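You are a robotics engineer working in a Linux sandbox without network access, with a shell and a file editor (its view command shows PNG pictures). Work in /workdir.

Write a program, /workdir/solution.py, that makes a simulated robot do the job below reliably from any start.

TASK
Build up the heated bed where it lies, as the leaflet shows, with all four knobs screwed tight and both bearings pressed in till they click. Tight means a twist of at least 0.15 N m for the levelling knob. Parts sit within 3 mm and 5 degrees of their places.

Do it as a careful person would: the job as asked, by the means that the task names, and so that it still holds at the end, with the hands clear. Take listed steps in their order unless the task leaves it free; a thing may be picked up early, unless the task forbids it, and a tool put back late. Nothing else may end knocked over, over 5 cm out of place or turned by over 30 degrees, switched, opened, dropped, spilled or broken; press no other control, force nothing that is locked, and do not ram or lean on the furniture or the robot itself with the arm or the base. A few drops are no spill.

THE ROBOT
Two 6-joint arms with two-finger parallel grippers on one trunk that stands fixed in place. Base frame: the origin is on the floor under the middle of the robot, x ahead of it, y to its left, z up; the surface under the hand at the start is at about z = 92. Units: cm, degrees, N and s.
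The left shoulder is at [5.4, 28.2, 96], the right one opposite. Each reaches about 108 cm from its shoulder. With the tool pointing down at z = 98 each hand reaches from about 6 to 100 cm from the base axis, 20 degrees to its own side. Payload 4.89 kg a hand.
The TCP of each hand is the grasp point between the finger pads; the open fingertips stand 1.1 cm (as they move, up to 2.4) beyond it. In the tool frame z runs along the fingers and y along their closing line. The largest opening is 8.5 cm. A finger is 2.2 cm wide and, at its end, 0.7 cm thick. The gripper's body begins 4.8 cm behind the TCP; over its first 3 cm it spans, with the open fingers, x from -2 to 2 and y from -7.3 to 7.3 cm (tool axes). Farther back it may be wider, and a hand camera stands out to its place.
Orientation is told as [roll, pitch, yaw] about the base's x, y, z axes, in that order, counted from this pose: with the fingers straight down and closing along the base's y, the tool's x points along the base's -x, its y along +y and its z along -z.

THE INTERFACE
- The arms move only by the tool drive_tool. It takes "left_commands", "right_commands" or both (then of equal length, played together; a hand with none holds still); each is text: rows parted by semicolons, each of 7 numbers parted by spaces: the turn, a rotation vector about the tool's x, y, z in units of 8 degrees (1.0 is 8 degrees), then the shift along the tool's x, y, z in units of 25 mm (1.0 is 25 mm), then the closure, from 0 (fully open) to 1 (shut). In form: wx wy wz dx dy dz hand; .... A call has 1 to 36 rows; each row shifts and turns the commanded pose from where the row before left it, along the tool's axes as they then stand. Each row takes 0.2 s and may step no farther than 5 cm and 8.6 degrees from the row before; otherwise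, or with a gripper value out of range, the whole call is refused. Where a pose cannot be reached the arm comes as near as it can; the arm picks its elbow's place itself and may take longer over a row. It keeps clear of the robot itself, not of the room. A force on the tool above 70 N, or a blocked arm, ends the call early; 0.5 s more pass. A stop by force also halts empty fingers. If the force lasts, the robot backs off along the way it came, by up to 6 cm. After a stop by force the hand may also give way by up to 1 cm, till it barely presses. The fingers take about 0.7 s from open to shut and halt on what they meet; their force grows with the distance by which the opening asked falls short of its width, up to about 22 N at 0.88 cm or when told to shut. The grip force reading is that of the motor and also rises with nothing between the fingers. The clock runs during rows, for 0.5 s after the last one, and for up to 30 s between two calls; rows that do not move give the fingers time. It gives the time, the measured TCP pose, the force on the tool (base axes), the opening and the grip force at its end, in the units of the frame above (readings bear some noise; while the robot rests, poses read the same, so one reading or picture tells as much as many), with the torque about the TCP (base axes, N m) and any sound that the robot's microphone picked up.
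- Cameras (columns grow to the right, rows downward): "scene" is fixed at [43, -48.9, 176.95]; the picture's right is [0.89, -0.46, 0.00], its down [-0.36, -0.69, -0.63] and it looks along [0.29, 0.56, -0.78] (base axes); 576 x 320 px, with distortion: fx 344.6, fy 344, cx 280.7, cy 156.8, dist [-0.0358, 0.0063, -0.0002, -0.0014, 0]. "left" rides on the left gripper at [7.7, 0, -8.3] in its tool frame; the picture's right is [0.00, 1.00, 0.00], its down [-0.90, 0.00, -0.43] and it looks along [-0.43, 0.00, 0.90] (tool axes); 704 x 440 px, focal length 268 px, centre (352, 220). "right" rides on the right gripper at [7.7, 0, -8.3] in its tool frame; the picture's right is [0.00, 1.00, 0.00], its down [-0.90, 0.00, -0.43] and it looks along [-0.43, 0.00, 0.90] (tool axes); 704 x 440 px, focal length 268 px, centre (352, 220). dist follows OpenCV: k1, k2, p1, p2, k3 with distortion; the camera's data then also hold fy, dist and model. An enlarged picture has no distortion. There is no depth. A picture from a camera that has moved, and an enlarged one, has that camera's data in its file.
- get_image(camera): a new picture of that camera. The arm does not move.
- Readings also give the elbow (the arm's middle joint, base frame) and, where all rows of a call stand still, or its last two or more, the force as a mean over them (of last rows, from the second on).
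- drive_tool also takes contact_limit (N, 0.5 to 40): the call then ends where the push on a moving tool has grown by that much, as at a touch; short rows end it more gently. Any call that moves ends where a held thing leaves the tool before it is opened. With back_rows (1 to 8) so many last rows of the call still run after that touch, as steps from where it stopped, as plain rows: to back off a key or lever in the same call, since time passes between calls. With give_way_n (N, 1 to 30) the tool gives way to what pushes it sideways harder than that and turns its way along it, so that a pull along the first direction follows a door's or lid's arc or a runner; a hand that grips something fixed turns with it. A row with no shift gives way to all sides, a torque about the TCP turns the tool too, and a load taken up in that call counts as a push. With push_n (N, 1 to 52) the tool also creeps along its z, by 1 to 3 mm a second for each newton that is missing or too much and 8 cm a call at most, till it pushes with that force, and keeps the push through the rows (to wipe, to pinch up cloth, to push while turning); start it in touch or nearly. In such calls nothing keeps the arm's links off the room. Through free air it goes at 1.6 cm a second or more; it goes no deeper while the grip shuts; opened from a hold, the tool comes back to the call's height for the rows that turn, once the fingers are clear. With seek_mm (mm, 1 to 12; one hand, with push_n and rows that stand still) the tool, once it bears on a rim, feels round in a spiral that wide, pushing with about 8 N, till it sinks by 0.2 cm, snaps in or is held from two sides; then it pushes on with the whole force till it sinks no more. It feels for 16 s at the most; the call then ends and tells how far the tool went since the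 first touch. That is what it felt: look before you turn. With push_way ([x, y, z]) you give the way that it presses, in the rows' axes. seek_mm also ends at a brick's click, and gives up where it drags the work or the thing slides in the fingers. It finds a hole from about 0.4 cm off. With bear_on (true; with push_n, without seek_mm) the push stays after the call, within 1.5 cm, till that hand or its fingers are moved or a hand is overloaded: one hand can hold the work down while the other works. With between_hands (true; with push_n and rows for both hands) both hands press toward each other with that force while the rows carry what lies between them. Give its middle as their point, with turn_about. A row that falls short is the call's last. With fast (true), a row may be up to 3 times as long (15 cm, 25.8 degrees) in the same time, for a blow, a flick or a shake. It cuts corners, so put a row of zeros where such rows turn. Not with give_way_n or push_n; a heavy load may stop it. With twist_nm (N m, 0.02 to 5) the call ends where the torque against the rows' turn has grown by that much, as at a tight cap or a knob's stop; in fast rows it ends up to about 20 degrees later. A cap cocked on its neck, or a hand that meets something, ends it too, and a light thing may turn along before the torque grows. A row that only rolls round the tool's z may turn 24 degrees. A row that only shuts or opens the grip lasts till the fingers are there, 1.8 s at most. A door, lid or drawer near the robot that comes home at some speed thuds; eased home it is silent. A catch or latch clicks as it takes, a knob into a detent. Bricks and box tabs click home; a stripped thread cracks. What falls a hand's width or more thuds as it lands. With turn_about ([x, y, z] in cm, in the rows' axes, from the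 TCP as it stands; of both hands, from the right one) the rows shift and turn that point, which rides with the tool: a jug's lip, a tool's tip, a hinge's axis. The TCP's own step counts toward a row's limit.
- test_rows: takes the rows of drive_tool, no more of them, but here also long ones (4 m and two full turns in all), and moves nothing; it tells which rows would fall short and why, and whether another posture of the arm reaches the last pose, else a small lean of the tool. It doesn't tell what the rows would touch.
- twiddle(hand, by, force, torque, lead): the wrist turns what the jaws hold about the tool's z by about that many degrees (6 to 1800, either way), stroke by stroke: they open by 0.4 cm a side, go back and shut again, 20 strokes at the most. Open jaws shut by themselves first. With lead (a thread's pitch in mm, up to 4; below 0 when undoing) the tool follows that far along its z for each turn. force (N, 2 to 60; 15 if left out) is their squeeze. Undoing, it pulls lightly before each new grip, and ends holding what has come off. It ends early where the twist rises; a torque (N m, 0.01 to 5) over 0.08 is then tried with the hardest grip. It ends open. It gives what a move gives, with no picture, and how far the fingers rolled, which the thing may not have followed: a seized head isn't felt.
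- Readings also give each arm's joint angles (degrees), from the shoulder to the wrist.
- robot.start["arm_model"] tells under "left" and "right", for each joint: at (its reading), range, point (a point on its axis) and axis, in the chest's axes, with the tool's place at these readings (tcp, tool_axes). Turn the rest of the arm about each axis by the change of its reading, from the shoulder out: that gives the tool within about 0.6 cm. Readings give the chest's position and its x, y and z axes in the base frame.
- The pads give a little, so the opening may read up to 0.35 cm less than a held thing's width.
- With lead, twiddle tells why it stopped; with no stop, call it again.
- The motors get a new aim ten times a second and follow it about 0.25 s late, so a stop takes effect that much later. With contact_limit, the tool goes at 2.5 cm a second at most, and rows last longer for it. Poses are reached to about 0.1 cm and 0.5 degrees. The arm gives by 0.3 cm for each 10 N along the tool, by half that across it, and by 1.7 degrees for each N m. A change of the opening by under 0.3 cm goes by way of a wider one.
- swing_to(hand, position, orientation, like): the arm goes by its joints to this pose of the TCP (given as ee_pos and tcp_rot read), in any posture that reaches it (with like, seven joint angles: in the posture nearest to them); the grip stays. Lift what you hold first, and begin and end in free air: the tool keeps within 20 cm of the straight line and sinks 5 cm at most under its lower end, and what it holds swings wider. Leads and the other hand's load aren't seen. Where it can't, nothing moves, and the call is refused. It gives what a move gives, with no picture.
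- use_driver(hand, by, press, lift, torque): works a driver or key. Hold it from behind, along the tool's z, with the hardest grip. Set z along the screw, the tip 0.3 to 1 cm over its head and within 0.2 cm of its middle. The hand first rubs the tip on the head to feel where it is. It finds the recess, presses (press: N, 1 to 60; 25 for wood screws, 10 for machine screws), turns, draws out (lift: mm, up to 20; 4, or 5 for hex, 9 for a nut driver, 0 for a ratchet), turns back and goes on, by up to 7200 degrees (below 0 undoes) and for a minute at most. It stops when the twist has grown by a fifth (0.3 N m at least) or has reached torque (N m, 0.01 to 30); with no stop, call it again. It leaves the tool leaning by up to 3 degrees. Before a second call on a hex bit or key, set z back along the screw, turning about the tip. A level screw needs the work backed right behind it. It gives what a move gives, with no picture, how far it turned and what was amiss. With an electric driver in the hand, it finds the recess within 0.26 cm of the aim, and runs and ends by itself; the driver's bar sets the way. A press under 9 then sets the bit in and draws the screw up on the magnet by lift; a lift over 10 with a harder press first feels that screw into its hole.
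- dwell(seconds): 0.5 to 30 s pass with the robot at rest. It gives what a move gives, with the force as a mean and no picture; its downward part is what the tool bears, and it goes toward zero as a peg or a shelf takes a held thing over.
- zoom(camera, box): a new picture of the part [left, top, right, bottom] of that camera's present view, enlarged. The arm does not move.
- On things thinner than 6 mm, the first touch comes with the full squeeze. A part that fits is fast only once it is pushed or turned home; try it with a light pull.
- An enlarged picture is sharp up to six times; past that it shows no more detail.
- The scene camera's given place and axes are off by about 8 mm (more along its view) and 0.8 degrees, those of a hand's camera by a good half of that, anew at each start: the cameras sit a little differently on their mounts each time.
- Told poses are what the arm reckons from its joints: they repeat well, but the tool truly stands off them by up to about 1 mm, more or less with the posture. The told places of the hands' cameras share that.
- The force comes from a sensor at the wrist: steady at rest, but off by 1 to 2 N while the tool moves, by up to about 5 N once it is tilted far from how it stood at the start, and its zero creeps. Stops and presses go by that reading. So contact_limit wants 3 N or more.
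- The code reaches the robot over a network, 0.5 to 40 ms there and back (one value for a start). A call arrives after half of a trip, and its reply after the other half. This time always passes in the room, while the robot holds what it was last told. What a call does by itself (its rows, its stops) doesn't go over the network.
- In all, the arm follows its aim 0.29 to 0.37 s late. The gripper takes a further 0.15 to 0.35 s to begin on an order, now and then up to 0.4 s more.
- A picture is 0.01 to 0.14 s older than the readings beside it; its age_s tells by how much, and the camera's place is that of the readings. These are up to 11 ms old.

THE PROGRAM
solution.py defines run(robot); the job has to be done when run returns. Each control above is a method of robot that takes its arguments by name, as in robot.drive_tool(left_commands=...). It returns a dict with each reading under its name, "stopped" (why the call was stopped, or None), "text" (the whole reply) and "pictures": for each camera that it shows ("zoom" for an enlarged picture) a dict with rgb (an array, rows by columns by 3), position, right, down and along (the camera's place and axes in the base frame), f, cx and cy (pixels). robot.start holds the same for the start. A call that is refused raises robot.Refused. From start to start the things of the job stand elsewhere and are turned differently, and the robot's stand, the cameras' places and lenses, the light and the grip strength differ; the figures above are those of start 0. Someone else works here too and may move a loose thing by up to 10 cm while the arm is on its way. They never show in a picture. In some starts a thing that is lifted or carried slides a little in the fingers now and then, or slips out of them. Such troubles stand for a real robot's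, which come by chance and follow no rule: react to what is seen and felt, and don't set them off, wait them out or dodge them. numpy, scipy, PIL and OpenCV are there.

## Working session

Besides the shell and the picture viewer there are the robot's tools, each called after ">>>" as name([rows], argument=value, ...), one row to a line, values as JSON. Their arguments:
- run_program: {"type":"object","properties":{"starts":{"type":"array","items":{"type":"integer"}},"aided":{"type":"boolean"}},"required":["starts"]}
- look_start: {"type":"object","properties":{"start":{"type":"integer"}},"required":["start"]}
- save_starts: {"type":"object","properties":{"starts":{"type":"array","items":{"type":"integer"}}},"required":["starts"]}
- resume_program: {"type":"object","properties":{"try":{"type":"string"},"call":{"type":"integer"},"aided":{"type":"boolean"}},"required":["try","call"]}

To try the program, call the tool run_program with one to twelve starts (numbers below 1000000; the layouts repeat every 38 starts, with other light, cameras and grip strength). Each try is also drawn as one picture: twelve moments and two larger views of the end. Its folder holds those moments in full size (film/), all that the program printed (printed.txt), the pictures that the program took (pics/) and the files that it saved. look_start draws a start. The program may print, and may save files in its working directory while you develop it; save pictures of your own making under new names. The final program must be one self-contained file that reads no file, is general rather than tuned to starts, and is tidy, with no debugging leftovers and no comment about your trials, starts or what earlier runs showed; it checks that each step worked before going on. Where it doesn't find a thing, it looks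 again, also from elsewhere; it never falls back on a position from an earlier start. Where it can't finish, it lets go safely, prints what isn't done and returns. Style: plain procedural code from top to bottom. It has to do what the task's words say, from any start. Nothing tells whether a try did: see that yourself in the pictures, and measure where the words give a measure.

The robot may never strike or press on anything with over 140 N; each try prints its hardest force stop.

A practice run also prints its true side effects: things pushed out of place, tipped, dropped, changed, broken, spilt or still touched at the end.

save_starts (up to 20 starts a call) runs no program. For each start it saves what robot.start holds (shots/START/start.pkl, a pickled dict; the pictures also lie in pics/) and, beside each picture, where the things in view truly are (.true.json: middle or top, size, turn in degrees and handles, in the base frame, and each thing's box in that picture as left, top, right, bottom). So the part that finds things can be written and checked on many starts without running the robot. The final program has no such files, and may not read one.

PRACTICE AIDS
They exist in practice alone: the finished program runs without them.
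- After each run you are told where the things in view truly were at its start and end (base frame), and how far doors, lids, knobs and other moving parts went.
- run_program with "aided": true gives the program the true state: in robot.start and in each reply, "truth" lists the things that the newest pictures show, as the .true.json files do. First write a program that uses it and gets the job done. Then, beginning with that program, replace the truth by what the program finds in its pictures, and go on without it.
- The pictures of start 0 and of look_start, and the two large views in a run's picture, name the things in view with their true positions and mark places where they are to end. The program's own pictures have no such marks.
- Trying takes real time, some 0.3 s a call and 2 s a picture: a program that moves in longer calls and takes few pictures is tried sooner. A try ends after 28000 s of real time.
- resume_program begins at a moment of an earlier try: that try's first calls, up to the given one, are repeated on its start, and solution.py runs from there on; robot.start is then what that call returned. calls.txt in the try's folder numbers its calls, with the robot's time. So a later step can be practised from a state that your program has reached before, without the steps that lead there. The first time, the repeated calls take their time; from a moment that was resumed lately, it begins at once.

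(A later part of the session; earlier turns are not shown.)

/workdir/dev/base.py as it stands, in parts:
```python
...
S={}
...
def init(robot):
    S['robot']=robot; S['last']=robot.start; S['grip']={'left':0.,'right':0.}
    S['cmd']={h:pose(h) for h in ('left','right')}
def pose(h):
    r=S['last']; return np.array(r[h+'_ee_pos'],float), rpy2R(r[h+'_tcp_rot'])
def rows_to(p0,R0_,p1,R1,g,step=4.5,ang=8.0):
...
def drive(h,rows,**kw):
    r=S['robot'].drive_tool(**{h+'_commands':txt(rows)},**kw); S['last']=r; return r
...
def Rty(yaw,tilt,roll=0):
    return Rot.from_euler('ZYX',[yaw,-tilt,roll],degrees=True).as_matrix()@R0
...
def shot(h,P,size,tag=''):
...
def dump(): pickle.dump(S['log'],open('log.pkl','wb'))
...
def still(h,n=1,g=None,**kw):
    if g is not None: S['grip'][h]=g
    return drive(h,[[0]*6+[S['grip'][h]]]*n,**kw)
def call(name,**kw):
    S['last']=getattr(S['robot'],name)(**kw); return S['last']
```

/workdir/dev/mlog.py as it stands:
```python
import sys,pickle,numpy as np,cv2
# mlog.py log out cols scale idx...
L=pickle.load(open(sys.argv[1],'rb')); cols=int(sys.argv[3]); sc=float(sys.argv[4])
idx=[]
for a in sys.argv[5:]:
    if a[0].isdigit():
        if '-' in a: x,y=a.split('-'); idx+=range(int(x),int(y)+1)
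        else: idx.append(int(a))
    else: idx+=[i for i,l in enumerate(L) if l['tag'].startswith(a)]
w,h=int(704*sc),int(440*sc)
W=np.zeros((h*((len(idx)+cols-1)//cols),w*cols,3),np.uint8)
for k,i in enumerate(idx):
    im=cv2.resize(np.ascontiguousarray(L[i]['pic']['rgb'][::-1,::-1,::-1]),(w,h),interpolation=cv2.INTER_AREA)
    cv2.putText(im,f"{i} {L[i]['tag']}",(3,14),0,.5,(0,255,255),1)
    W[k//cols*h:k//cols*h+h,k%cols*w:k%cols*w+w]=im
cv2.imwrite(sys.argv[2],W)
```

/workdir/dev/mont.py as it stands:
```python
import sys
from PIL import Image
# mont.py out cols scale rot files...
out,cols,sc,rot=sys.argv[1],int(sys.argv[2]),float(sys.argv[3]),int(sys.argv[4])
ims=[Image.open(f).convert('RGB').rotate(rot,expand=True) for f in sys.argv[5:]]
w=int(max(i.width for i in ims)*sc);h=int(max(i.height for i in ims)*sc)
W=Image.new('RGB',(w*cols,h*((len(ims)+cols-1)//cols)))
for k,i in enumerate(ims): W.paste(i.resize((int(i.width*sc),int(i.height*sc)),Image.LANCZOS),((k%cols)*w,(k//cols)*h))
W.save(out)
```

```bash
cd /workdir; grep -v '^stopped' runs/006_start11/printed.txt | cut -c1-125 | head -42; python3 dev/mont.py pics/a.png 3 .75 180 runs/006_start11/pics/0*_zoom.png
```

```text
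moved 4.4 [66.0, -15.02, 100.01] [0.0, 0.1, 0.1] F [-0.1, 0.6, -0.1] T [-0.1, 0.0, -0.01] w 8.53 0.0 {}
dwell 5.5 [66.04, -15.02, 99.96] [0.1, -0.1, 0.1] F [0.3, 0.8, -0.5] T [-0.14, 0.06, 0.01] w 8.53 0.1 {}
dwell 6.5 [66.04, -15.02, 99.96] [0.1, -0.1, 0.1] F [0.6, 0.7, -0.3] T [-0.13, 0.1, 0.01] w 8.53 0.1 {}
dwell 7.5 [66.04, -15.02, 99.96] [0.1, -0.1, 0.1] F [0.3, 0.7, -0.3] T [-0.12, 0.07, 0.0] w 8.53 0.2 {}
still 8.3 [66.04, -15.02, 99.96] [0.1, -0.1, 0.1] F [0.6, 0.8, -0.5] T [-0.14, 0.1, 0.0] w 8.53 0.0 {}
still 9.1 [66.04, -15.02, 99.96] [0.1, -0.1, 0.1] F [0.8, 1.0, -0.5] T [-0.17, 0.13, 0.0] w 8.53 0.0 {}
moved 9.9 [66.04, -15.02, 100.06] [0.1, -0.1, 0.1] F [-0.1, 0.7, -0.5] T [-0.11, 0.0, 0.01] w 8.53 0.0 {}
moved 10.7 [65.97, -14.92, 99.97] [0.1, -0.1, 0.1] F [0.4, 0.3, -0.8] T [-0.06, 0.06, 0.01] w 8.53 0.0 {}
g1 12.9 [65.97, -14.92, 99.97] [0.1, -0.1, 0.1] F [0.4, 0.5, -1.1] T [-0.08, 0.06, 0.01] w 0.0 19.6 {}
touch 15.7 [65.99, -15.0, 95.34] [0.1, -0.1, 0.1] F [0.3, 0.7, 0.6] T [-0.1, 0.03, 0.01] w 0.0 21.8 {'stopped': "stopped in r
still 16.9 [65.98, -15.0, 95.34] [0.1, -0.1, 0.1] F [0.4, 0.4, 0.0] T [-0.09, 0.05, 0.01] w 0.0 22.0 {}
still 18.1 [65.98, -15.0, 95.34] [0.1, -0.1, 0.1] F [0.3, 0.6, -0.1] T [-0.09, 0.04, 0.0] w 0.0 22.3 {}
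2mm 18.9 [65.98, -15.0, 95.34] [0.1, -0.1, 0.1] F [-0.3, 0.5, 4.1] T [-0.13, 0.12, 0.01] w 0.0 21.8 {}
still 20.1 [65.98, -15.0, 95.34] [0.1, -0.1, 0.1] F [-0.1, 0.7, 4.2] T [-0.15, 0.13, 0.0] w 0.0 21.4 {}
still 21.3 [65.98, -15.0, 95.34] [0.1, -0.1, 0.1] F [0.0, 0.6, 4.2] T [-0.13, 0.15, 0.0] w 0.0 21.8 {}
2mm 22.1 [65.98, -15.0, 95.33] [0.1, -0.1, 0.1] F [-1.1, 0.3, 8.3] T [-0.15, 0.14, 0.02] w 0.0 22.0 {}
still 23.3 [65.98, -15.0, 95.33] [0.1, -0.1, 0.1] F [-1.1, 0.1, 8.4] T [-0.12, 0.12, 0.02] w 0.0 22.3 {}
g0.8 25.3 [65.99, -15.01, 97.61] [0.1, -0.1, 0.1] F [0.2, 0.2, -0.2] T [-0.04, 0.06, 0.01] w 1.68 0.1 {}
touch 27.2 [66.01, -15.0, 95.36] [0.1, -0.1, 0.1] F [0.4, 0.8, 0.5] T [-0.11, 0.02, 0.01] w 1.68 0.0 {'stopped': "stopped in 
g0.6 29.4 [65.98, -15.0, 98.03] [0.1, -0.1, 0.1] F [0.1, 0.8, -0.3] T [-0.14, 0.02, 0.0] w 3.4 0.1 {}
touch 31.4 [65.98, -15.0, 95.24] [0.1, -0.1, 0.1] F [0.0, 0.9, 1.0] T [-0.15, 0.06, 0.0] w 3.4 0.1 {'stopped': "stopped in ro
g0.4 33.5 [66.0, -15.0, 98.03] [0.1, -0.2, 0.1] F [0.6, 0.3, -0.2] T [-0.04, 0.1, 0.0] w 5.08 0.0 {}
touch 35.6 [65.99, -15.02, 95.02] [0.1, -0.1, 0.1] F [1.0, 0.8, 0.8] T [-0.12, 0.12, 0.02] w 5.08 0.3 {'stopped': "stopped in
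g0.2 37.8 [66.01, -15.02, 98.01] [0.1, -0.2, 0.1] F [0.4, 0.5, -0.3] T [-0.1, 0.07, 0.01] w 6.8 0.1 {}
touch 40.1 [65.99, -15.0, 94.63] [0.1, -0.2, 0.1] F [0.2, 0.3, 1.7] T [-0.06, 0.12, 0.02] w 6.8 0.1 {'stopped': "stopped in r
g0 42.1 [65.99, -15.02, 97.99] [0.1, -0.3, 0.1] F [0.3, 0.3, -0.5] T [-0.05, 0.06, 0.01] w 8.48 0.0 {}
touch 44.7 [66.03, -15.01, 94.03] [0.1, -0.2, 0.1] F [0.6, 0.9, 0.7] T [-0.11, 0.08, 0.04] w 8.53 0.5 {'stopped': "stopped in
touch 15 50.3 [66.03, -15.0, 95.56] [-0.2, -14.7, 0.1] F [1.0, 0.1, 1.2] T [-0.03, 0.11, 0.02] w 1.68 0.1 {'stopped': "stoppe
touch 30 54.1 [65.98, -15.03, 95.62] [-0.1, -30.0, 0.2] F [0.5, 0.7, -0.1] T [-0.08, -0.07, 0.0] w 1.68 0.0 {'stopped': "stop
touch -30 59.2 [66.02, -14.97, 95.56] [0.2, 30.1, -0.1] F [0.2, -0.7, 1.8] T [0.09, 0.07, -0.03] w 1.68 0.0 {'stopped': "stop
touch -50 63.4 [65.94, -15.03, 95.31] [-0.2, 50.1, -0.2] F [1.2, -0.8, 1.8] T [0.17, 0.11, -0.1] w 1.68 0.4 {'stopped': "stop
Traceback (most recent call last):
  File "solution.py", line 86, in run
    move(h,[66,-15,102],Rty(0,45)); call('zoom',camera='scene',box=[380,120,560,220]); move(h,[66,-15,92],contact_limit=4); s
    ~~~~^^^^^^^^^^^^^^^^^^^^^^^^^^
  File "solution.py", line 25, in move
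    p0,Rc=pose(h)
          ~~~~^^^
```

View /workdir/pics/a.png

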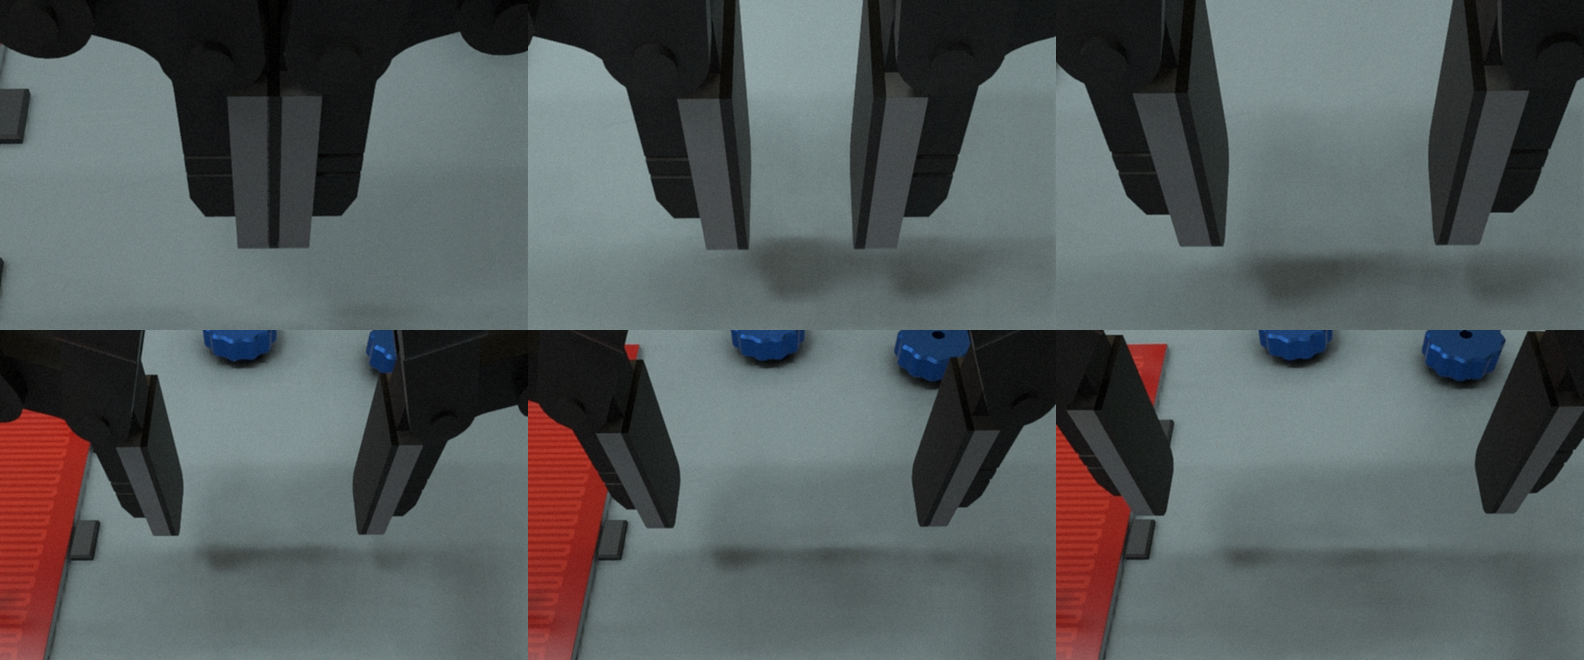

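```bash
cd /workdir; cat >> dev/base.py <<'E'
def ext(w): return np.sqrt(5.715**2-(w/2-.52)**2)-3.25
def gw(w): return float(np.clip(1-w/8.5,0,1))
def st(h,tag=''):
    r=S['last']; extra={k[:40]:str(v)[:200] for k,v in r.items() if not k.startswith(('left_','right_','chest','left j','right j','stopped in')) and k not in('text','pictures','truth','t') and v is not None}
    if 'stopped' in extra: extra['stopped']=extra['stopped'][:75]
    print(tag,r['t'],r[h+'_ee_pos'],r[h+'_tcp_rot'],'F',r[h+'_wrist_force'],'T',r[h+'_wrist_torque'],'w',r[h+'_opening'],r[h+'_gripper_force'],extra or '')
def move(h,p,R=None,g=None,step=4.5,**kw):
    p0,Rc=pose(h)
    if R is None: R=Rc
    if g is not None: S['grip'][h]=g
    rows=rows_to(p0,Rc,np.array(p,float),R,S['grip'][h],step)
    for i in range(0,len(rows),36):
        r=drive(h,rows[i:i+36],**kw)
        if r['stopped']: break
    return r
def rel(h,d,n=1,**kw):
    p,R=pose(h); return drive(h,[[0,0,0]+list(R.T@np.array(d,float)/2.5/n)+[S['grip'][h]]]*n,**kw)
def pick(h,xy,ztip,yaw,w,tilt=0):
    R=Rty(yaw,tilt); p=np.r_[xy,ztip]-R[:,2]*ext(w)
    move(h,np.r_[p[:2],104],R,gw(w+1.4)); move(h,p+[0,0,2.5]); move(h,p,contact_limit=8); still(h,1,1); still(h,1); st(h,'grip')
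    move(h,np.r_[p[:2],101])
def tcp(xy,ztip,R,w): return np.r_[xy,ztip]-R[:,2]*ext(w)
def held(h,size=6,tag=''):
    p,R=pose(h); shot(h,p+R[:,2]*2.6,size,tag)
E
cat dev/base.py > solution.py; cat >> solution.py <<'E'
def run(robot):
    init(robot)
    h='right'
    move('left',[45,40,120])
    B=np.array([69.27,0]); FL,FR,NL,NR=[B+d for d in ([5.5,5.5],[5.5,-5.5],[-5.5,5.5],[-5.5,-5.5])]
    a=np.radians(-25); pick(h,np.array([57.9,-1.7])+1.2*np.array([np.cos(a),np.sin(a)]),92.9+.75,-25,1.6)
    R=Rty(0,0)
    move(h,tcp(FL+[2.35,0],96.5+.75,R,1.6),R); held(h,6,'br')
    move(h,tcp(FL+[2.35,0],93.25+.75,R,1.6),R,step=.3,contact_limit=5); st(h,'br down'); held(h,6,'br')
    still(h,1,gw(2.6)); rel(h,[0,0,6],2)
    for xy,z,H,T,zf,off in (([80.6,.3],92.9,1.4,FL,93.6,0),([60.4,-27.5],92.9,1.8,FR,93.2,.1),([50.7,-3.8],92,1.8,NL,93.2,.2),([59.2,12.8],92.9,1.8,NR,93.2,.3)):
        pick(h,xy,z+.4,0,1.6)
        move(h,tcp(T+[0,off],96.5+.4,R,1.6),R); held(h,6,'sp')
        move(h,tcp(T+[0,off],zf+.8,R,1.6),R,step=.3,contact_limit=5); st(h,f'sp down {off}')
        if S['last']['stopped']:
            held(h,6,'sp')
            still(h,5,push_n=6,seek_mm=4); st(h,'seek'); print(S['last']['text'][-500:])
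        held(h,6,'sp')
        still(h,1,gw(2.6)); rel(h,[0,0,6],2)
    move(h,[50,-30,115])
    h='left'
    pick(h,[72.3,19],93.2+.3,4,3.2)
    move(h,tcp(B,96.5+.6,R,3.2),R); held(h,16,'pl')
    move(h,tcp(B,95+.6,R,3.2),R,step=.2,contact_limit=5); st(h,f'pl down'); held(h,16,'pl')
    if S['last']['stopped']:
        still(h,5,push_n=6,seek_mm=4); st(h,'seek'); print(S['last']['text'][-500:])
    still(h,1,gw(4.4)); rel(h,[0,0,6],2); held(h,16,'pl')
    move(h,[50,35,115])
    h='right'
    pick(h,[77.5,-13.9],92.9+.5,0,3.4)
    move(h,tcp(NR,96.5+.5,R,3.4),R); held(h,6,'kn')
    move(h,tcp(NR,95.3+.5,R,3.4),R,step=.2,contact_limit=4); st(h,f'kn down'); held(h,6,'kn')
    dump()
E
```

```text
(no output)
```

>>> run_program(starts=[11], aided=true)

```text
start 11: the program ran to its end; ended at 119 s after 92 calls; force stops 0; side effects: pb knob1 is still touched; picture: runs/007_start11/film.png
truly, at the start (base frame, cm): cable bracket middle [57.9, -1.7, 93.7], turned -115.0 degrees; short spacer middle [80.6, 0.3, 93.6], turned -54.0 degrees; long spacer middle [60.4, -27.5, 93.8], turned -95.0 degrees; long spacer middle [50.7, -3.8, 92.9], turned 4.0 degrees; long spacer middle [59.2, 12.8, 93.8], turned 31.0 degrees; carriage plate middle [72.3, 19.0, 93.9], turned -86.0 degrees; levelling knob middle [77.5, -13.9, 93.6], turned 36.0 degrees; levelling knob middle [55.1, -30.8, 93.6], turned -4.0 degrees; levelling knob middle [76.1, -21.2, 93.6], turned -84.0 degrees; levelling knob middle [55.2, -13.1, 93.6], turned -46.0 degrees; linear bearing middle [67.2, 31.0, 93.6], turned -90.0 degrees; linear bearing middle [74.2, 31.0, 93.6], turned -90.0 degrees; heated bed middle [69.3, 0.0, 94.5], turned -90.0 degrees; bed kit board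 middle [69.3, 0.0, 92.6], turned -90.0 degrees
truly, at the end (base frame, cm): cable bracket middle [76.0, 5.4, 94.0], turned -90.0 degrees; short spacer middle [74.8, 5.5, 94.3], turned -49.0 degrees; long spacer middle [74.9, -5.5, 94.1], turned -95.0 degrees; long spacer middle [63.8, 5.4, 94.1], turned 6.0 degrees; long spacer middle [63.9, -5.6, 94.1], turned 32.0 degrees; carriage plate middle [69.3, -0.1, 96.0], turned -90.0 degrees; levelling knob middle [63.8, -5.6, 96.5], turned 38.0 degrees; levelling knob middle [55.1, -30.8, 93.6], turned -4.0 degrees; levelling knob middle [76.1, -21.2, 93.6], turned -84.0 degrees; levelling knob middle [55.2, -13.1, 93.6], turned -46.0 degrees; linear bearing middle [67.2, 31.0, 93.6], turned -90.0 degrees; linear bearing middle [74.2, 31.0, 93.6], turned -90.0 degrees; heated bed middle [69.3, -0.1, 94.5], turned -90.0 degrees; bed kit board middle [69.3, 0.0, 92.6], turned -90.0 degrees; print bed leaflet middle [94.2, 0.0, 105.3], turned -90.0 degrees
, 5.81, 99.04] [0.2, 0.1, 0.3] F [0.0, -0.2, 1.3] T [-0.02, 0.02, 0.02] w 1.59 31.5 {'stopped': 'stopped in row 4 (right hand): the force on the tool changed by as much as '}
seek 65.9 [63.97, 5.49, 96.01] [0.2, 0.1, 0.3] F [0.8, 0.5, 0.5] T [-0.07, 0.1, 0.03] w 1.59 31.9 {'stopped': 'stopped in row 5 (right hand): it sank and bears again, or is held from two', 'the right tool went since the first touc': '[0.23, -0.29, -2.99]'}
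]
right_opening: 1.59
right_gripper_force: 31.9
right_joint angles: [29.0, 37.3, 0.0, 66.9, 104.2, 89.8, 28.7]
right_elbow: [28.22, -28.9, 129.8]
right joints allow a turn about the tool's z of: [140.0, -200.0]
the right tool went since the first touch: [0.23, -0.29, -2.99]
chest position: [0.02, -0.0, 95.99]
chest axes: [[1.0, 0.0, 0.0], [0.0, 1.0, 0.0], [0.0, 0.0, 1.0]]
stopped in row 5 (right hand): it sank and bears again, or is held from two sides; the commanded pose is now the measured one
grip 73.8 [59.19, 12.83, 95.68] [0.1, -0.1, -0.3] F [0.8, 0.3, -0.2] T [-0.04, 0.12, 0.02] w 1.59 31.5 
sp down 0.3 77.8 [63.8, -5.21, 98.92] [-0.1, -0.3, 0.3] F [-0.3, 0.2, 0.5] T [-0.02, 0.02, 0.02] w 1.59 31.8 {'stopped': 'stopped in row 4 (right hand): the force on the tool changed by as much as '}
seek 85.6 [63.96, -5.49, 95.91] [0.0, 0.1, 0.3] F [0.3, 0.0, 0.7] T [0.01, 0.04, 0.03] w 1.59 32.3 {'stopped': 'stopped in row 5 (right hand): it sank and bears again, or is held from two', 'the right tool went since the first touc': '[0.12, -0.3, -3.0]'}
3]
right_opening: 1.59
right_gripper_force: 32.3
right_joint angles: [20.9, 28.5, 0.0, 81.2, 109.6, 89.9, 20.6]
right_elbow: [24.71, -34.11, 133.3]
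right joints allow a turn about the tool's z of: [150.0, -190.0]
the right tool went since the first touch: [0.12, -0.3, -3.0]
chest position: [0.02, -0.0, 95.99]
chest axes: [[1.0, 0.0, 0.0], [0.0, 1.0, 0.0], [0.0, 0.0, 1.0]]
stopped in row 5 (right hand): it sank and bears again, or is held from two sides; the commanded pose is now the measured one
grip 98.0 [72.32, 19.01, 95.84] [-0.1, -0.1, 3.8] F [0.0, -1.3, 0.5] T [0.2, -0.01, 0.02] w 3.2 31.6 
pl down 102.8 [69.32, -0.07, 97.97] [0.2, 0.0, 0.3] F [0.1, 0.2, 0.0] T [-0.09, -0.05, 0.0] w 3.2 32.1 
grip 114.5 [77.47, -13.96, 95.75] [0.0, 0.0, -0.2] F [0.8, 0.1, 0.3] T [-0.07, 0.08, 0.03] w 3.32 31.4 
kn down 118.8 [63.77, -5.48, 98.61] [-0.1, -0.2, 0.2] F [0.2, 0.5, 0.4] T [-0.1, 0.01, 0.01] w 3.32 31.9 {'stopped': 'stopped in row 6 (right hand): the force on the tool changed by as much as '}
```

```bash
cd /workdir; grep -E '^(grip|br|sp|seek)' runs/007_start11/printed.txt | cut -c1-200 | head -8; python3 dev/mlog.py runs/007_start11/log.pkl pics/a.png 3 .7 0 1 2 3 6 7 12-16
```

```text
grip 9.2 [59.0, -2.16, 96.09] [-0.1, 0.2, -24.9] F [0.6, 1.1, 0.3] T [-0.16, 0.11, 0.01] w 1.59 31.4 
br down 14.9 [77.16, 5.51, 96.37] [0.0, -0.2, -0.1] F [0.3, 0.7, 0.1] T [-0.1, 0.06, 0.01] w 1.59 31.6 
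grip 23.1 [80.58, 0.33, 95.81] [-0.2, 0.2, -0.1] F [0.2, 0.2, -0.2] T [-0.04, 0.03, 0.01] w 1.59 31.9 
sp down 0 27.6 [74.88, 5.46, 96.76] [0.1, 0.2, 0.3] F [0.6, 1.3, -0.2] T [-0.17, 0.11, 0.01] w 1.59 31.9 
grip 37.0 [60.39, -27.5, 95.71] [0.0, -0.2, -0.1] F [0.1, 0.9, 0.0] T [-0.12, 0.05, 0.02] w 1.59 31.7 
sp down 0.1 41.1 [74.74, -5.36, 98.81] [0.0, -0.2, -0.1] F [0.3, -0.3, -0.2] T [-0.06, 0.06, 0.02] w 1.59 31.8 {'stopped': 'stopped in row 4 (right hand): the force on the tool changed by as much as '
seek 46.2 [74.79, -5.34, 95.91] [0.4, 0.0, 0.3] F [0.3, 0.0, 0.1] T [-0.02, 0.09, 0.03] w 1.59 31.9 {'stopped': 'stopped in row 5 (right hand): it sank and bears again, or is held from two', 'the righ
grip 55.0 [50.73, -3.79, 94.88] [-0.1, -0.1, -0.2] F [0.1, 0.3, -0.4] T [-0.04, 0.02, 0.01] w 1.59 32.2 
```

View /workdir/pics/a.png

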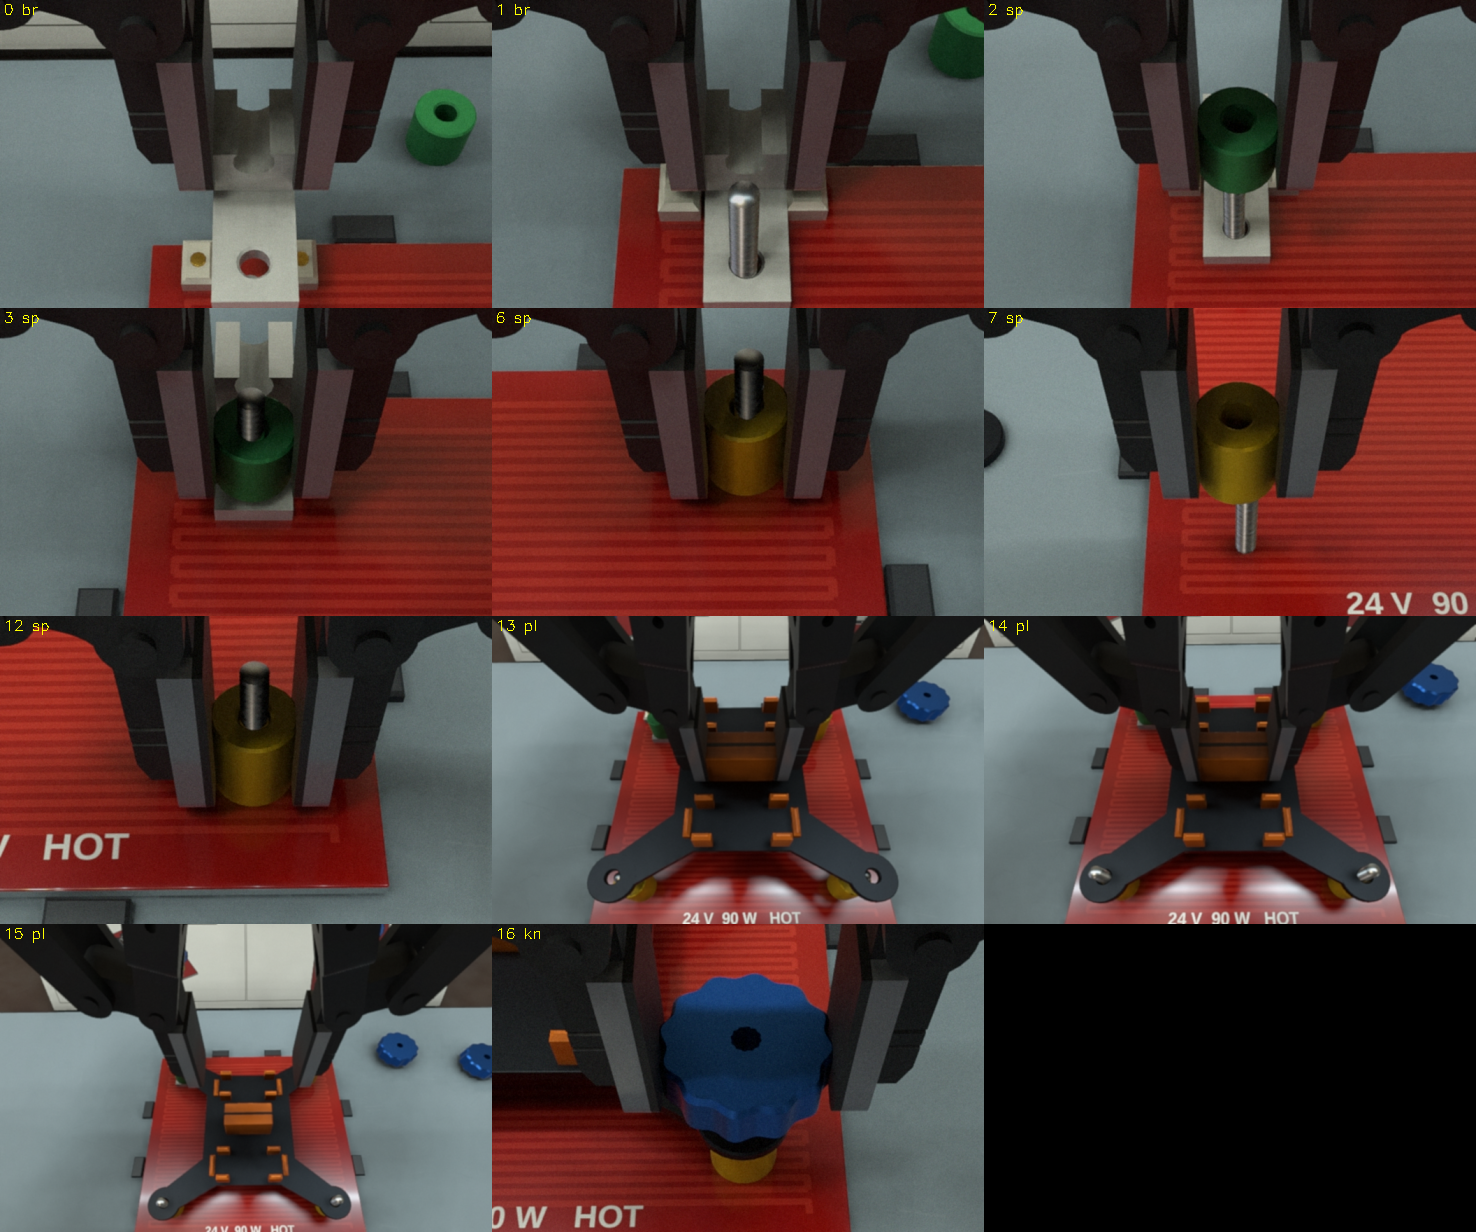

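```bash
cd /workdir; tail -3 runs/007_start11/calls.txt; cat >> dev/base.py <<'E'
import time
T0=[time.time()]
def wall():
    t=time.time(); d=t-T0[0]; T0[0]=t; return f'[{d:.1f}s]'
def tr(name):
    r=S['robot'].get_image(camera='scene')
    print([(t['centre'],t['yaw'],t['tilt']) for t in r['truth'] if name in t['name']])
E
cat dev/base.py > solution.py; cat >> solution.py <<'E'
def run(robot):
    init(robot)
    h='right'; S['grip'][h]=1
    st(h,wall())
    still(h,3,push_n=4); st(h,wall())
    for k in range(3):
        drive(h,[[0,0,2.5,0,0,0,1]]*2,push_n=4); st(h,wall())
    rel(h,[0,0,.3]); st(h,'pull'+wall()); rel(h,[0,0,-.3]); st(h,'back'+wall())
    for k in range(4):
        r=call('twiddle',hand=h,by=720,lead=.8,torque=.25); st(h,wall()); print(r['text'][-400:])
        if r['stopped']: break
    held(h,6,'kn'); print(wall())
    dump()
E
```

```text
90 116.9 s zoom
91 118.8 s drive_tool
92 118.8 s zoom
```

>>> resume_program(try="runs/007_start11", call=91, aided=true)

```text
start 11: the program crashed; ended at 289 s after 9 calls; force stops 0; side effects: none; picture: runs/008_start11/film.png
truly, at the start (base frame, cm): cable bracket middle [57.9, -1.7, 93.7], turned -115.0 degrees; short spacer middle [80.6, 0.3, 93.6], turned -54.0 degrees; long spacer middle [60.4, -27.5, 93.8], turned -95.0 degrees; long spacer middle [50.7, -3.8, 92.9], turned 4.0 degrees; long spacer middle [59.2, 12.8, 93.8], turned 31.0 degrees; carriage plate middle [72.3, 19.0, 93.9], turned -86.0 degrees; levelling knob middle [77.5, -13.9, 93.6], turned 36.0 degrees; levelling knob middle [55.1, -30.8, 93.6], turned -4.0 degrees; levelling knob middle [76.1, -21.2, 93.6], turned -84.0 degrees; levelling knob middle [55.2, -13.1, 93.6], turned -46.0 degrees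; linear bearing middle [67.2, 31.0, 93.6], turned -90.0 degrees; linear bearing middle [74.2, 31.0, 93.6], turned -90.0 degrees; heated bed middle [69.3, 0.0, 94.5], turned -90.0 degrees; bed kit board middle [69.3, 0.0, 92.6], turned -90.0 degrees
truly, at the end (base frame, cm): cable bracket middle [75.9, 5.6, 94.0], turned -90.0 degrees; short spacer middle [74.8, 5.6, 94.3], turned -50.0 degrees; long spacer middle [74.8, -5.4, 94.1], turned -95.0 degrees; long spacer middle [63.8, 5.5, 94.1], turned 6.0 degrees; long spacer middle [63.8, -5.5, 94.1], turned 32.0 degrees; carriage plate middle [69.2, 0.0, 96.0], turned -90.0 degrees; levelling knob middle [63.8, -5.5, 96.0], turned -18.0 degrees; levelling knob middle [55.1, -30.8, 93.6], turned -4.0 degrees; levelling knob middle [55.2, -13.1, 93.6], turned -46.0 degrees; linear bearing middle [67.2, 31.0, 93.7], turned -90.0 degrees; linear bearing middle [74.2, 31.0, 93.7], turned -90.0 degrees; heated bed middle [69.2, 0.1, 94.5], turned -90.0 degrees; bed kit board middle [69.3, 0.0, 92.6], turned -90.0 degrees; print bed leaflet middle [94.2, 0.0, 105.3], turned -90.0 degrees
6, -5.43, 98.51] [-0.7, 0.4, -120.1] F [0.1, 0.2, -0.6] T [-0.05, 0.04, 0.01] w 5.0 0.1 {'fingers rolled': '720.0', 'strokes': '5'}
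 -120.1]
right_wrist_force: [0.1, 0.2, -0.6]
right_mean force: [-0.01, 0.41, -0.59]
right_wrist_torque: [-0.05, 0.04, 0.01]
right_opening: 5.0
right_gripper_force: 0.1
right_joint angles: [20.7, 27.3, 0.0, 79.1, 106.3, 89.2, 140.9]
right_elbow: [24.0, -34.42, 133.79]
chest position: [0.02, -0.0, 95.99]
chest axes: [[1.0, 0.0, 0.0], [0.0, 1.0, 0.0], [0.0, 0.0, 1.0]]
fingers rolled: 720.0
strokes: 5
[137.5s] 228.8 [63.86, -5.41, 98.36] [0.2, 0.5, -120.1] F [0.6, 0.6, -0.4] T [-0.11, 0.09, 0.01] w 4.96 0.1 {'fingers rolled': '720.0', 'strokes': '5'}
-120.1]
right_wrist_force: [0.6, 0.6, -0.4]
right_mean force: [0.53, 0.59, -0.33]
right_wrist_torque: [-0.11, 0.09, 0.01]
right_opening: 4.96
right_gripper_force: 0.1
right_joint angles: [21.0, 27.1, 0.0, 79.7, 107.4, 89.8, 141.0]
right_elbow: [23.91, -34.38, 133.79]
chest position: [0.02, -0.0, 95.99]
chest axes: [[1.0, 0.0, 0.0], [0.0, 1.0, 0.0], [0.0, 0.0, 1.0]]
fingers rolled: 720.0
strokes: 5
[153.7s] 289.4 [63.82, -5.37, 98.23] [0.8, 0.3, -2.5] F [0.0, 0.2, 0.2] T [-0.05, -0.01, 0.0] w 4.88 0.1 {'stopped': 'the twist at the wrist rose to the torque asked for', 'fingers rolled': '645.0', 'strokes': '6'}
e: [0.47, 0.28, 0.18]
right_wrist_torque: [-0.05, -0.01, 0.0]
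right_opening: 4.88
right_gripper_force: 0.1
right_joint angles: [20.8, 27.3, 0.0, 79.5, 106.9, 89.2, 23.2]
right_elbow: [24.01, -34.39, 133.82]
chest position: [0.02, -0.0, 95.99]
chest axes: [[1.0, 0.0, 0.0], [0.0, 1.0, 0.0], [0.0, 0.0, 1.0]]
fingers rolled: 645.0
strokes: 6
stopped: the twist at the wrist rose to the torque asked for
Traceback (most recent call last):
  File "solution.py", line 107, in run
    held(h,6,'kn'); print(wall())
    ~~~~^^^^^^^^^^
  File "solution.py", line 88, in held
    p,R=pose(h); shot(h,p+R[:,2]*2.6,size,tag)
                 ~~~~^^^^^^^^^^^^^^^^^^^^^^^^^
  File "solution.py", line 43, in shot
    pic=dict(position=c,right=R@[0,1,0],down=R@[-.903,0,-.4295],along=R@[-.4295,0,.903],f=S['robot'].start['pictures'][h]['f'],cx=352,cy=220)
                                                                                          ~~~~~~~~~~~~~~~~~~~~~~~~~~~~^^^
KeyError: 'right'
```

```bash
cd /workdir; grep -E '^(\[|pull|back)' runs/008_start11/printed.txt | cut -c1-200
```

```text
[231.7s] 118.8 [63.79, -5.49, 98.62] [-0.1, -0.2, 0.2] F [0.2, 0.5, 0.4] T [-0.1, 0.01, 0.01] w 3.32 32.7 {'stopped': 'stopped in row 6 (right hand): the force on the tool changed by as much as ', 'ar
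[6.4s] 120.0 [63.79, -5.49, 98.62] [-0.1, -0.2, 0.2] F [-0.4, 0.1, 4.5] T [-0.1, 0.04, 0.01] w 3.32 32.0 
[5.8s] 121.0 [63.78, -5.43, 98.62] [0.0, -0.2, -40.1] F [0.5, 0.5, 3.9] T [-0.05, 0.1, 0.03] w 3.32 31.2 
[6.7s] 122.0 [63.82, -5.4, 98.61] [0.0, -0.1, -80.0] F [3.1, 2.2, 1.9] T [-0.06, 0.01, 0.05] w 3.32 31.9 
[5.7s] 123.0 [63.88, -5.41, 98.59] [-0.1, 0.2, -119.9] F [3.0, 1.4, 3.8] T [-0.03, 0.06, 0.05] w 3.32 31.8 
pull[4.9s] 123.8 [63.86, -5.41, 98.59] [-0.1, 0.2, -120.1] F [3.0, 2.1, -2.1] T [0.0, -0.06, 0.03] w 3.32 31.5 
back[4.1s] 124.5 [63.86, -5.41, 98.59] [-0.1, 0.2, -120.1] F [3.2, 1.9, 1.6] T [-0.03, 0.05, 0.01] w 3.32 32.0 
[184.0s] 176.0 [63.86, -5.43, 98.51] [-0.7, 0.4, -120.1] F [0.1, 0.2, -0.6] T [-0.05, 0.04, 0.01] w 5.0 0.1 {'fingers rolled': '720.0', 'strokes': '5'}
[137.5s] 228.8 [63.86, -5.41, 98.36] [0.2, 0.5, -120.1] F [0.6, 0.6, -0.4] T [-0.11, 0.09, 0.01] w 4.96 0.1 {'fingers rolled': '720.0', 'strokes': '5'}
[153.7s] 289.4 [63.82, -5.37, 98.23] [0.8, 0.3, -2.5] F [0.0, 0.2, 0.2] T [-0.05, -0.01, 0.0] w 4.88 0.1 {'stopped': 'the twist at the wrist rose to the torque asked for', 'fingers rolled': '645.0', '
```

```bash
cd /workdir; sed -i "s/f=S\['robot'\].start\['pictures'\]\[h\]\['f'\]/f=268.4/" dev/base.py; cat >> dev/base.py <<'E'
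def turn_rows(h,centre,deg,step,g,lead=0.0):
    p,R=pose(h); n=int(np.ceil(abs(deg)/step)); ax=R.T@[0,0,-1.]; c=R.T@(np.array(centre)-p)
    a=deg/n; Q=Rot.from_rotvec(np.radians(a)*ax).as_matrix(); d=c-Q@c+ax*lead*a/360
    return [list(ax*a/8)+list(d/2.5)+[g]]*n
E
cat dev/base.py > solution.py; cat >> solution.py <<'E'
def run(robot):
    init(robot)
    h='right'; S['grip'][h]=1
    B=np.array([69.27,0]); FL,FR,NL,NR=[B+d for d in ([5.5,5.5],[5.5,-5.5],[-5.5,5.5],[-5.5,-5.5])]
    st(h,wall())
    roll=lambda deg,n,g,**kw: drive(h,[[0,0,deg/n/8,0,0,0,g]]*n,**kw)
    roll(144,6,1,push_n=4); st(h,wall())
    for k in range(9):
        g=gw(4.3); rows=[[0]*6+[g]]+[[0,0,-3,0,0,0,g]]*13+[[0,0,0,0,0,.02,g]]
        drive(h,rows); st(h,'back'+wall())
        g=gw(2.9); r=drive(h,[[0]*6+[g]]+[[0,0,3,0,0,0,g]]*13,twist_nm=.12); st(h,'turn'+wall())
        if r['stopped']: break
    tr('knob')
    g=gw(4.3); drive(h,[[0]*6+[g]]+[[0,0,-3,0,0,0,g]]*3); still(h,1,1); st(h,'grip')
    for k in range(10):
        roll(4,1,1); st(h,'tighten'+wall())
    tr('knob')
    still(h,1,gw(4.4)); rel(h,[0,0,6],2)
    move(h,[68,-12,104],Rty(0,0))
    pick(h,[76.1,-21.2],92.9+.65,25,3.4,30)
    R=Rty(-30+25,30)
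    move(h,tcp(FR+[.1,.2],96.5+.65,R,3.4),R)
    move(h,tcp(FR+[.1,.2],95.3+.65,R,3.4),R,step=.2,contact_limit=4); st(h,f'kn down'+wall()); 
    still(h,5,push_n=6,seek_mm=4,push_way=list(R.T@[0,0,-1.])); st(h,'seek'+wall())
    held(h,6,'kn')
    p,R=pose(h); c=p+R[:,2]*ext(3.4); print(c)
    drive(h,turn_rows(h,c,30,8.5,1),push_n=4,push_way=list(R.T@[0,0,-1.])); st(h,wall())
    for k in range(4):
        g=gw(4.3); drive(h,[[0]*6+[g]]+turn_rows(h,c,-120,25 if k%2 else 8.5,g),fast=bool(k%2)); st(h,'back'+wall())
        g=gw(2.9); r=drive(h,[[0]*6+[g]]+turn_rows(h,c,120,8.5 if k<2 else 17,g,.08),twist_nm=.12,fast=k>=2); st(h,'turn'+wall())
        tr('knob')
    still(h,1,gw(4.4)); rel(h,[0,0,6],2); move(h,[50,-30,115],Rty(0,0))
    h='left'
    pick(h,[67.2,31],92.9+.45,90,1.5)
    R=Rty(90,0)
    move(h,tcp(B+[-3.1,0],96.6+.45,R,1.5),R); held(h,8,'be')
    move(h,tcp(B+[-3.1,0],95.3+.45,R,1.5),R,step=.2,contact_limit=4); st(h,f'be down'+wall()); held(h,8,'be')
    for k in range(8):
        rel(h,[0,0,-.2]); st(h,'press')
    rel(h,[0,0,1.6]); st(h,'up'); held(h,8,'be'); tr('bearing')
    dump()
E
```

```text
(no output)
```

>>> resume_program(try="runs/007_start11", call=91, aided=true)

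```text
start 11: the program ran to its end; ended at 263 s after 79 calls; force stops 0; side effects: pb bearing1 is still touched; picture: runs/009_start11/film.png
truly, at the start (base frame, cm): cable bracket middle [57.9, -1.7, 93.7], turned -115.0 degrees; short spacer middle [80.6, 0.3, 93.6], turned -54.0 degrees; long spacer middle [60.4, -27.5, 93.8], turned -95.0 degrees; long spacer middle [50.7, -3.8, 92.9], turned 4.0 degrees; long spacer middle [59.2, 12.8, 93.8], turned 31.0 degrees; carriage plate middle [72.3, 19.0, 93.9], turned -86.0 degrees; levelling knob middle [77.5, -13.9, 93.6], turned 36.0 degrees; levelling knob middle [55.1, -30.8, 93.6], turned -4.0 degrees; levelling knob middle [76.1, -21.2, 93.6], turned -84.0 degrees; levelling knob middle [55.2, -13.1, 93.6], turned -46.0 degrees; linear bearing middle [67.2, 31.0, 93.6], turned -90.0 degrees; linear bearing middle [74.2, 31.0, 93.6], turned -90.0 degrees; heated bed middle [69.3, 0.0, 94.5], turned -90.0 degrees; bed kit board middle [69.3, 0.0, 92.6], turned -90.0 degrees
truly, at the end (base frame, cm): cable bracket middle [75.9, 5.5, 94.1], turned -91.0 degrees; short spacer middle [74.8, 5.5, 94.4], turned -51.0 degrees; long spacer middle [63.9, 5.6, 94.3], turned 5.0 degrees; long spacer middle [63.7, -5.4, 94.3], turned 31.0 degrees; carriage plate middle [69.2, 0.0, 96.2], turned -91.0 degrees; levelling knob middle [63.7, -5.4, 96.2], turned -19.0 degrees; levelling knob middle [55.0, -30.8, 93.6], turned -4.0 degrees; levelling knob middle [74.7, -5.6, 96.4], turned 99.0 degrees; levelling knob middle [55.1, -13.1, 93.6], turned -46.0 degrees; linear bearing middle [66.1, 0.1, 96.2], turned -90.0 degrees; linear bearing middle [74.1, 31.0, 93.7], turned -90.0 degrees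; heated bed middle [69.2, 0.0, 94.7], turned -91.0 degrees; bed kit board middle [69.2, 0.0, 92.6], turned -90.0 degrees; print bed leaflet middle [94.2, 0.0, 105.3], turned -90.0 degrees
 -36.0] F [2.0, -1.2, 1.0] T [-0.11, 0.13, -0.06] w 3.25 15.5 
[([63.7, -5.5, 96.0], -19.0, 0), ([55.1, -30.8, 93.6], -4.0, 0), ([74.7, -5.6, 96.4], 98.0, 0), ([55.2, -13.1, 93.6], -46.0, 0)]
back[3.4s] 221.1 [74.39, -6.61, 98.17] [1.2, -31.1, 84.0] F [-0.1, 0.7, -1.1] T [-0.05, -0.08, 0.01] w 4.28 0.0 
turn[11.6s] 225.3 [73.77, -4.71, 98.19] [1.1, -31.3, -35.9] F [0.0, -0.6, 3.5] T [-0.07, 0.1, -0.03] w 3.25 15.5 
[([63.7, -5.4, 96.0], -19.0, 0), ([55.0, -30.8, 93.6], -4.0, 0), ([74.7, -5.5, 96.4], -21.0, 0), ([55.1, -13.1, 93.6], -46.0, 0)]
back[4.5s] 229.5 [74.43, -6.5, 98.12] [1.1, -31.8, 84.2] F [-0.1, 0.8, -1.1] T [-0.07, -0.1, 0.02] w 4.28 0.1 
turn[7.3s] 232.3 [73.82, -4.81, 98.08] [0.7, -31.9, -35.7] F [-1.8, 0.6, 2.7] T [-0.1, 0.13, -0.05] w 3.25 12.0 
[([63.8, -5.6, 96.0], -19.0, 0), ([55.0, -30.8, 93.6], -4.0, 0), ([74.8, -5.6, 96.4], -141.0, 0), ([55.1, -13.1, 93.6], -46.0, 0)]
back[4.7s] 235.1 [74.52, -6.52, 98.01] [1.0, -32.2, 83.9] F [0.6, 0.7, -0.8] T [-0.07, 0.0, 0.06] w 4.32 0.1 
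turn[7.4s] 237.9 [73.85, -4.89, 98.01] [1.1, -32.2, -36.2] F [1.5, -1.5, 0.1] T [-0.07, 0.12, -0.03] w 3.25 12.3 
[([63.6, -5.4, 96.0], -19.0, 0), ([55.0, -30.8, 93.6], -4.0, 0), ([74.6, -5.6, 96.4], 99.0, 0), ([55.1, -13.1, 93.6], -46.0, 0)]
grip 250.7 [67.15, 31.0, 95.83] [-0.1, 0.0, 90.0] F [-0.5, 0.1, 0.6] T [-0.03, -0.06, -0.01] w 1.48 31.9 
be down[19.2s] 255.7 [66.21, 0.06, 98.27] [0.1, 0.1, 89.9] F [-2.1, -0.4, -0.4] T [-0.05, 0.1, -0.04] w 1.48 31.9 
press 256.5 [66.19, 0.07, 98.26] [0.0, 0.0, 90.0] F [-1.6, 0.5, 4.4] T [-0.01, 0.09, -0.02] w 1.48 32.2 {'heard': 'snap'}
press 257.3 [66.19, 0.07, 98.26] [0.0, 0.1, 90.0] F [-1.4, 0.3, 8.4] T [0.01, 0.14, -0.03] w 1.48 31.8 
press 258.1 [66.19, 0.07, 98.26] [-0.1, 0.1, 90.0] F [-1.9, 0.7, 11.8] T [0.03, 0.18, -0.02] w 1.48 32.1 
press 258.9 [66.19, 0.07, 98.26] [-0.1, 0.1, 90.0] F [-2.7, 0.9, 15.5] T [0.05, 0.18, -0.01] w 1.48 31.8 
press 259.7 [66.19, 0.07, 98.25] [-0.2, 0.1, 90.0] F [-3.3, 1.0, 19.2] T [0.12, 0.2, 0.0] w 1.48 31.6 
press 260.5 [66.19, 0.06, 98.25] [-0.3, 0.1, 90.1] F [-4.3, 1.3, 23.4] T [0.16, 0.17, 0.0] w 1.48 31.9 
press 261.3 [66.19, 0.02, 97.99] [-0.4, 0.2, 90.1] F [-4.3, 1.6, 21.6] T [0.02, 0.11, 0.02] w 1.48 31.2 
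press 262.1 [66.21, 0.02, 97.85] [-0.3, 0.2, 90.0] F [-7.7, 1.3, 24.6] T [-0.03, 0.07, 0.01] w 1.48 31.7 
up 262.9 [66.22, 0.02, 98.02] [0.3, 0.0, 90.0] F [-0.4, 0.5, -4.2] T [-0.17, 0.04, 0.0] w 1.44 32.0 
[([66.1, 0.1, 96.2], -90.0, 9), ([74.1, 31.0, 93.7], -90.0, 10)]
```

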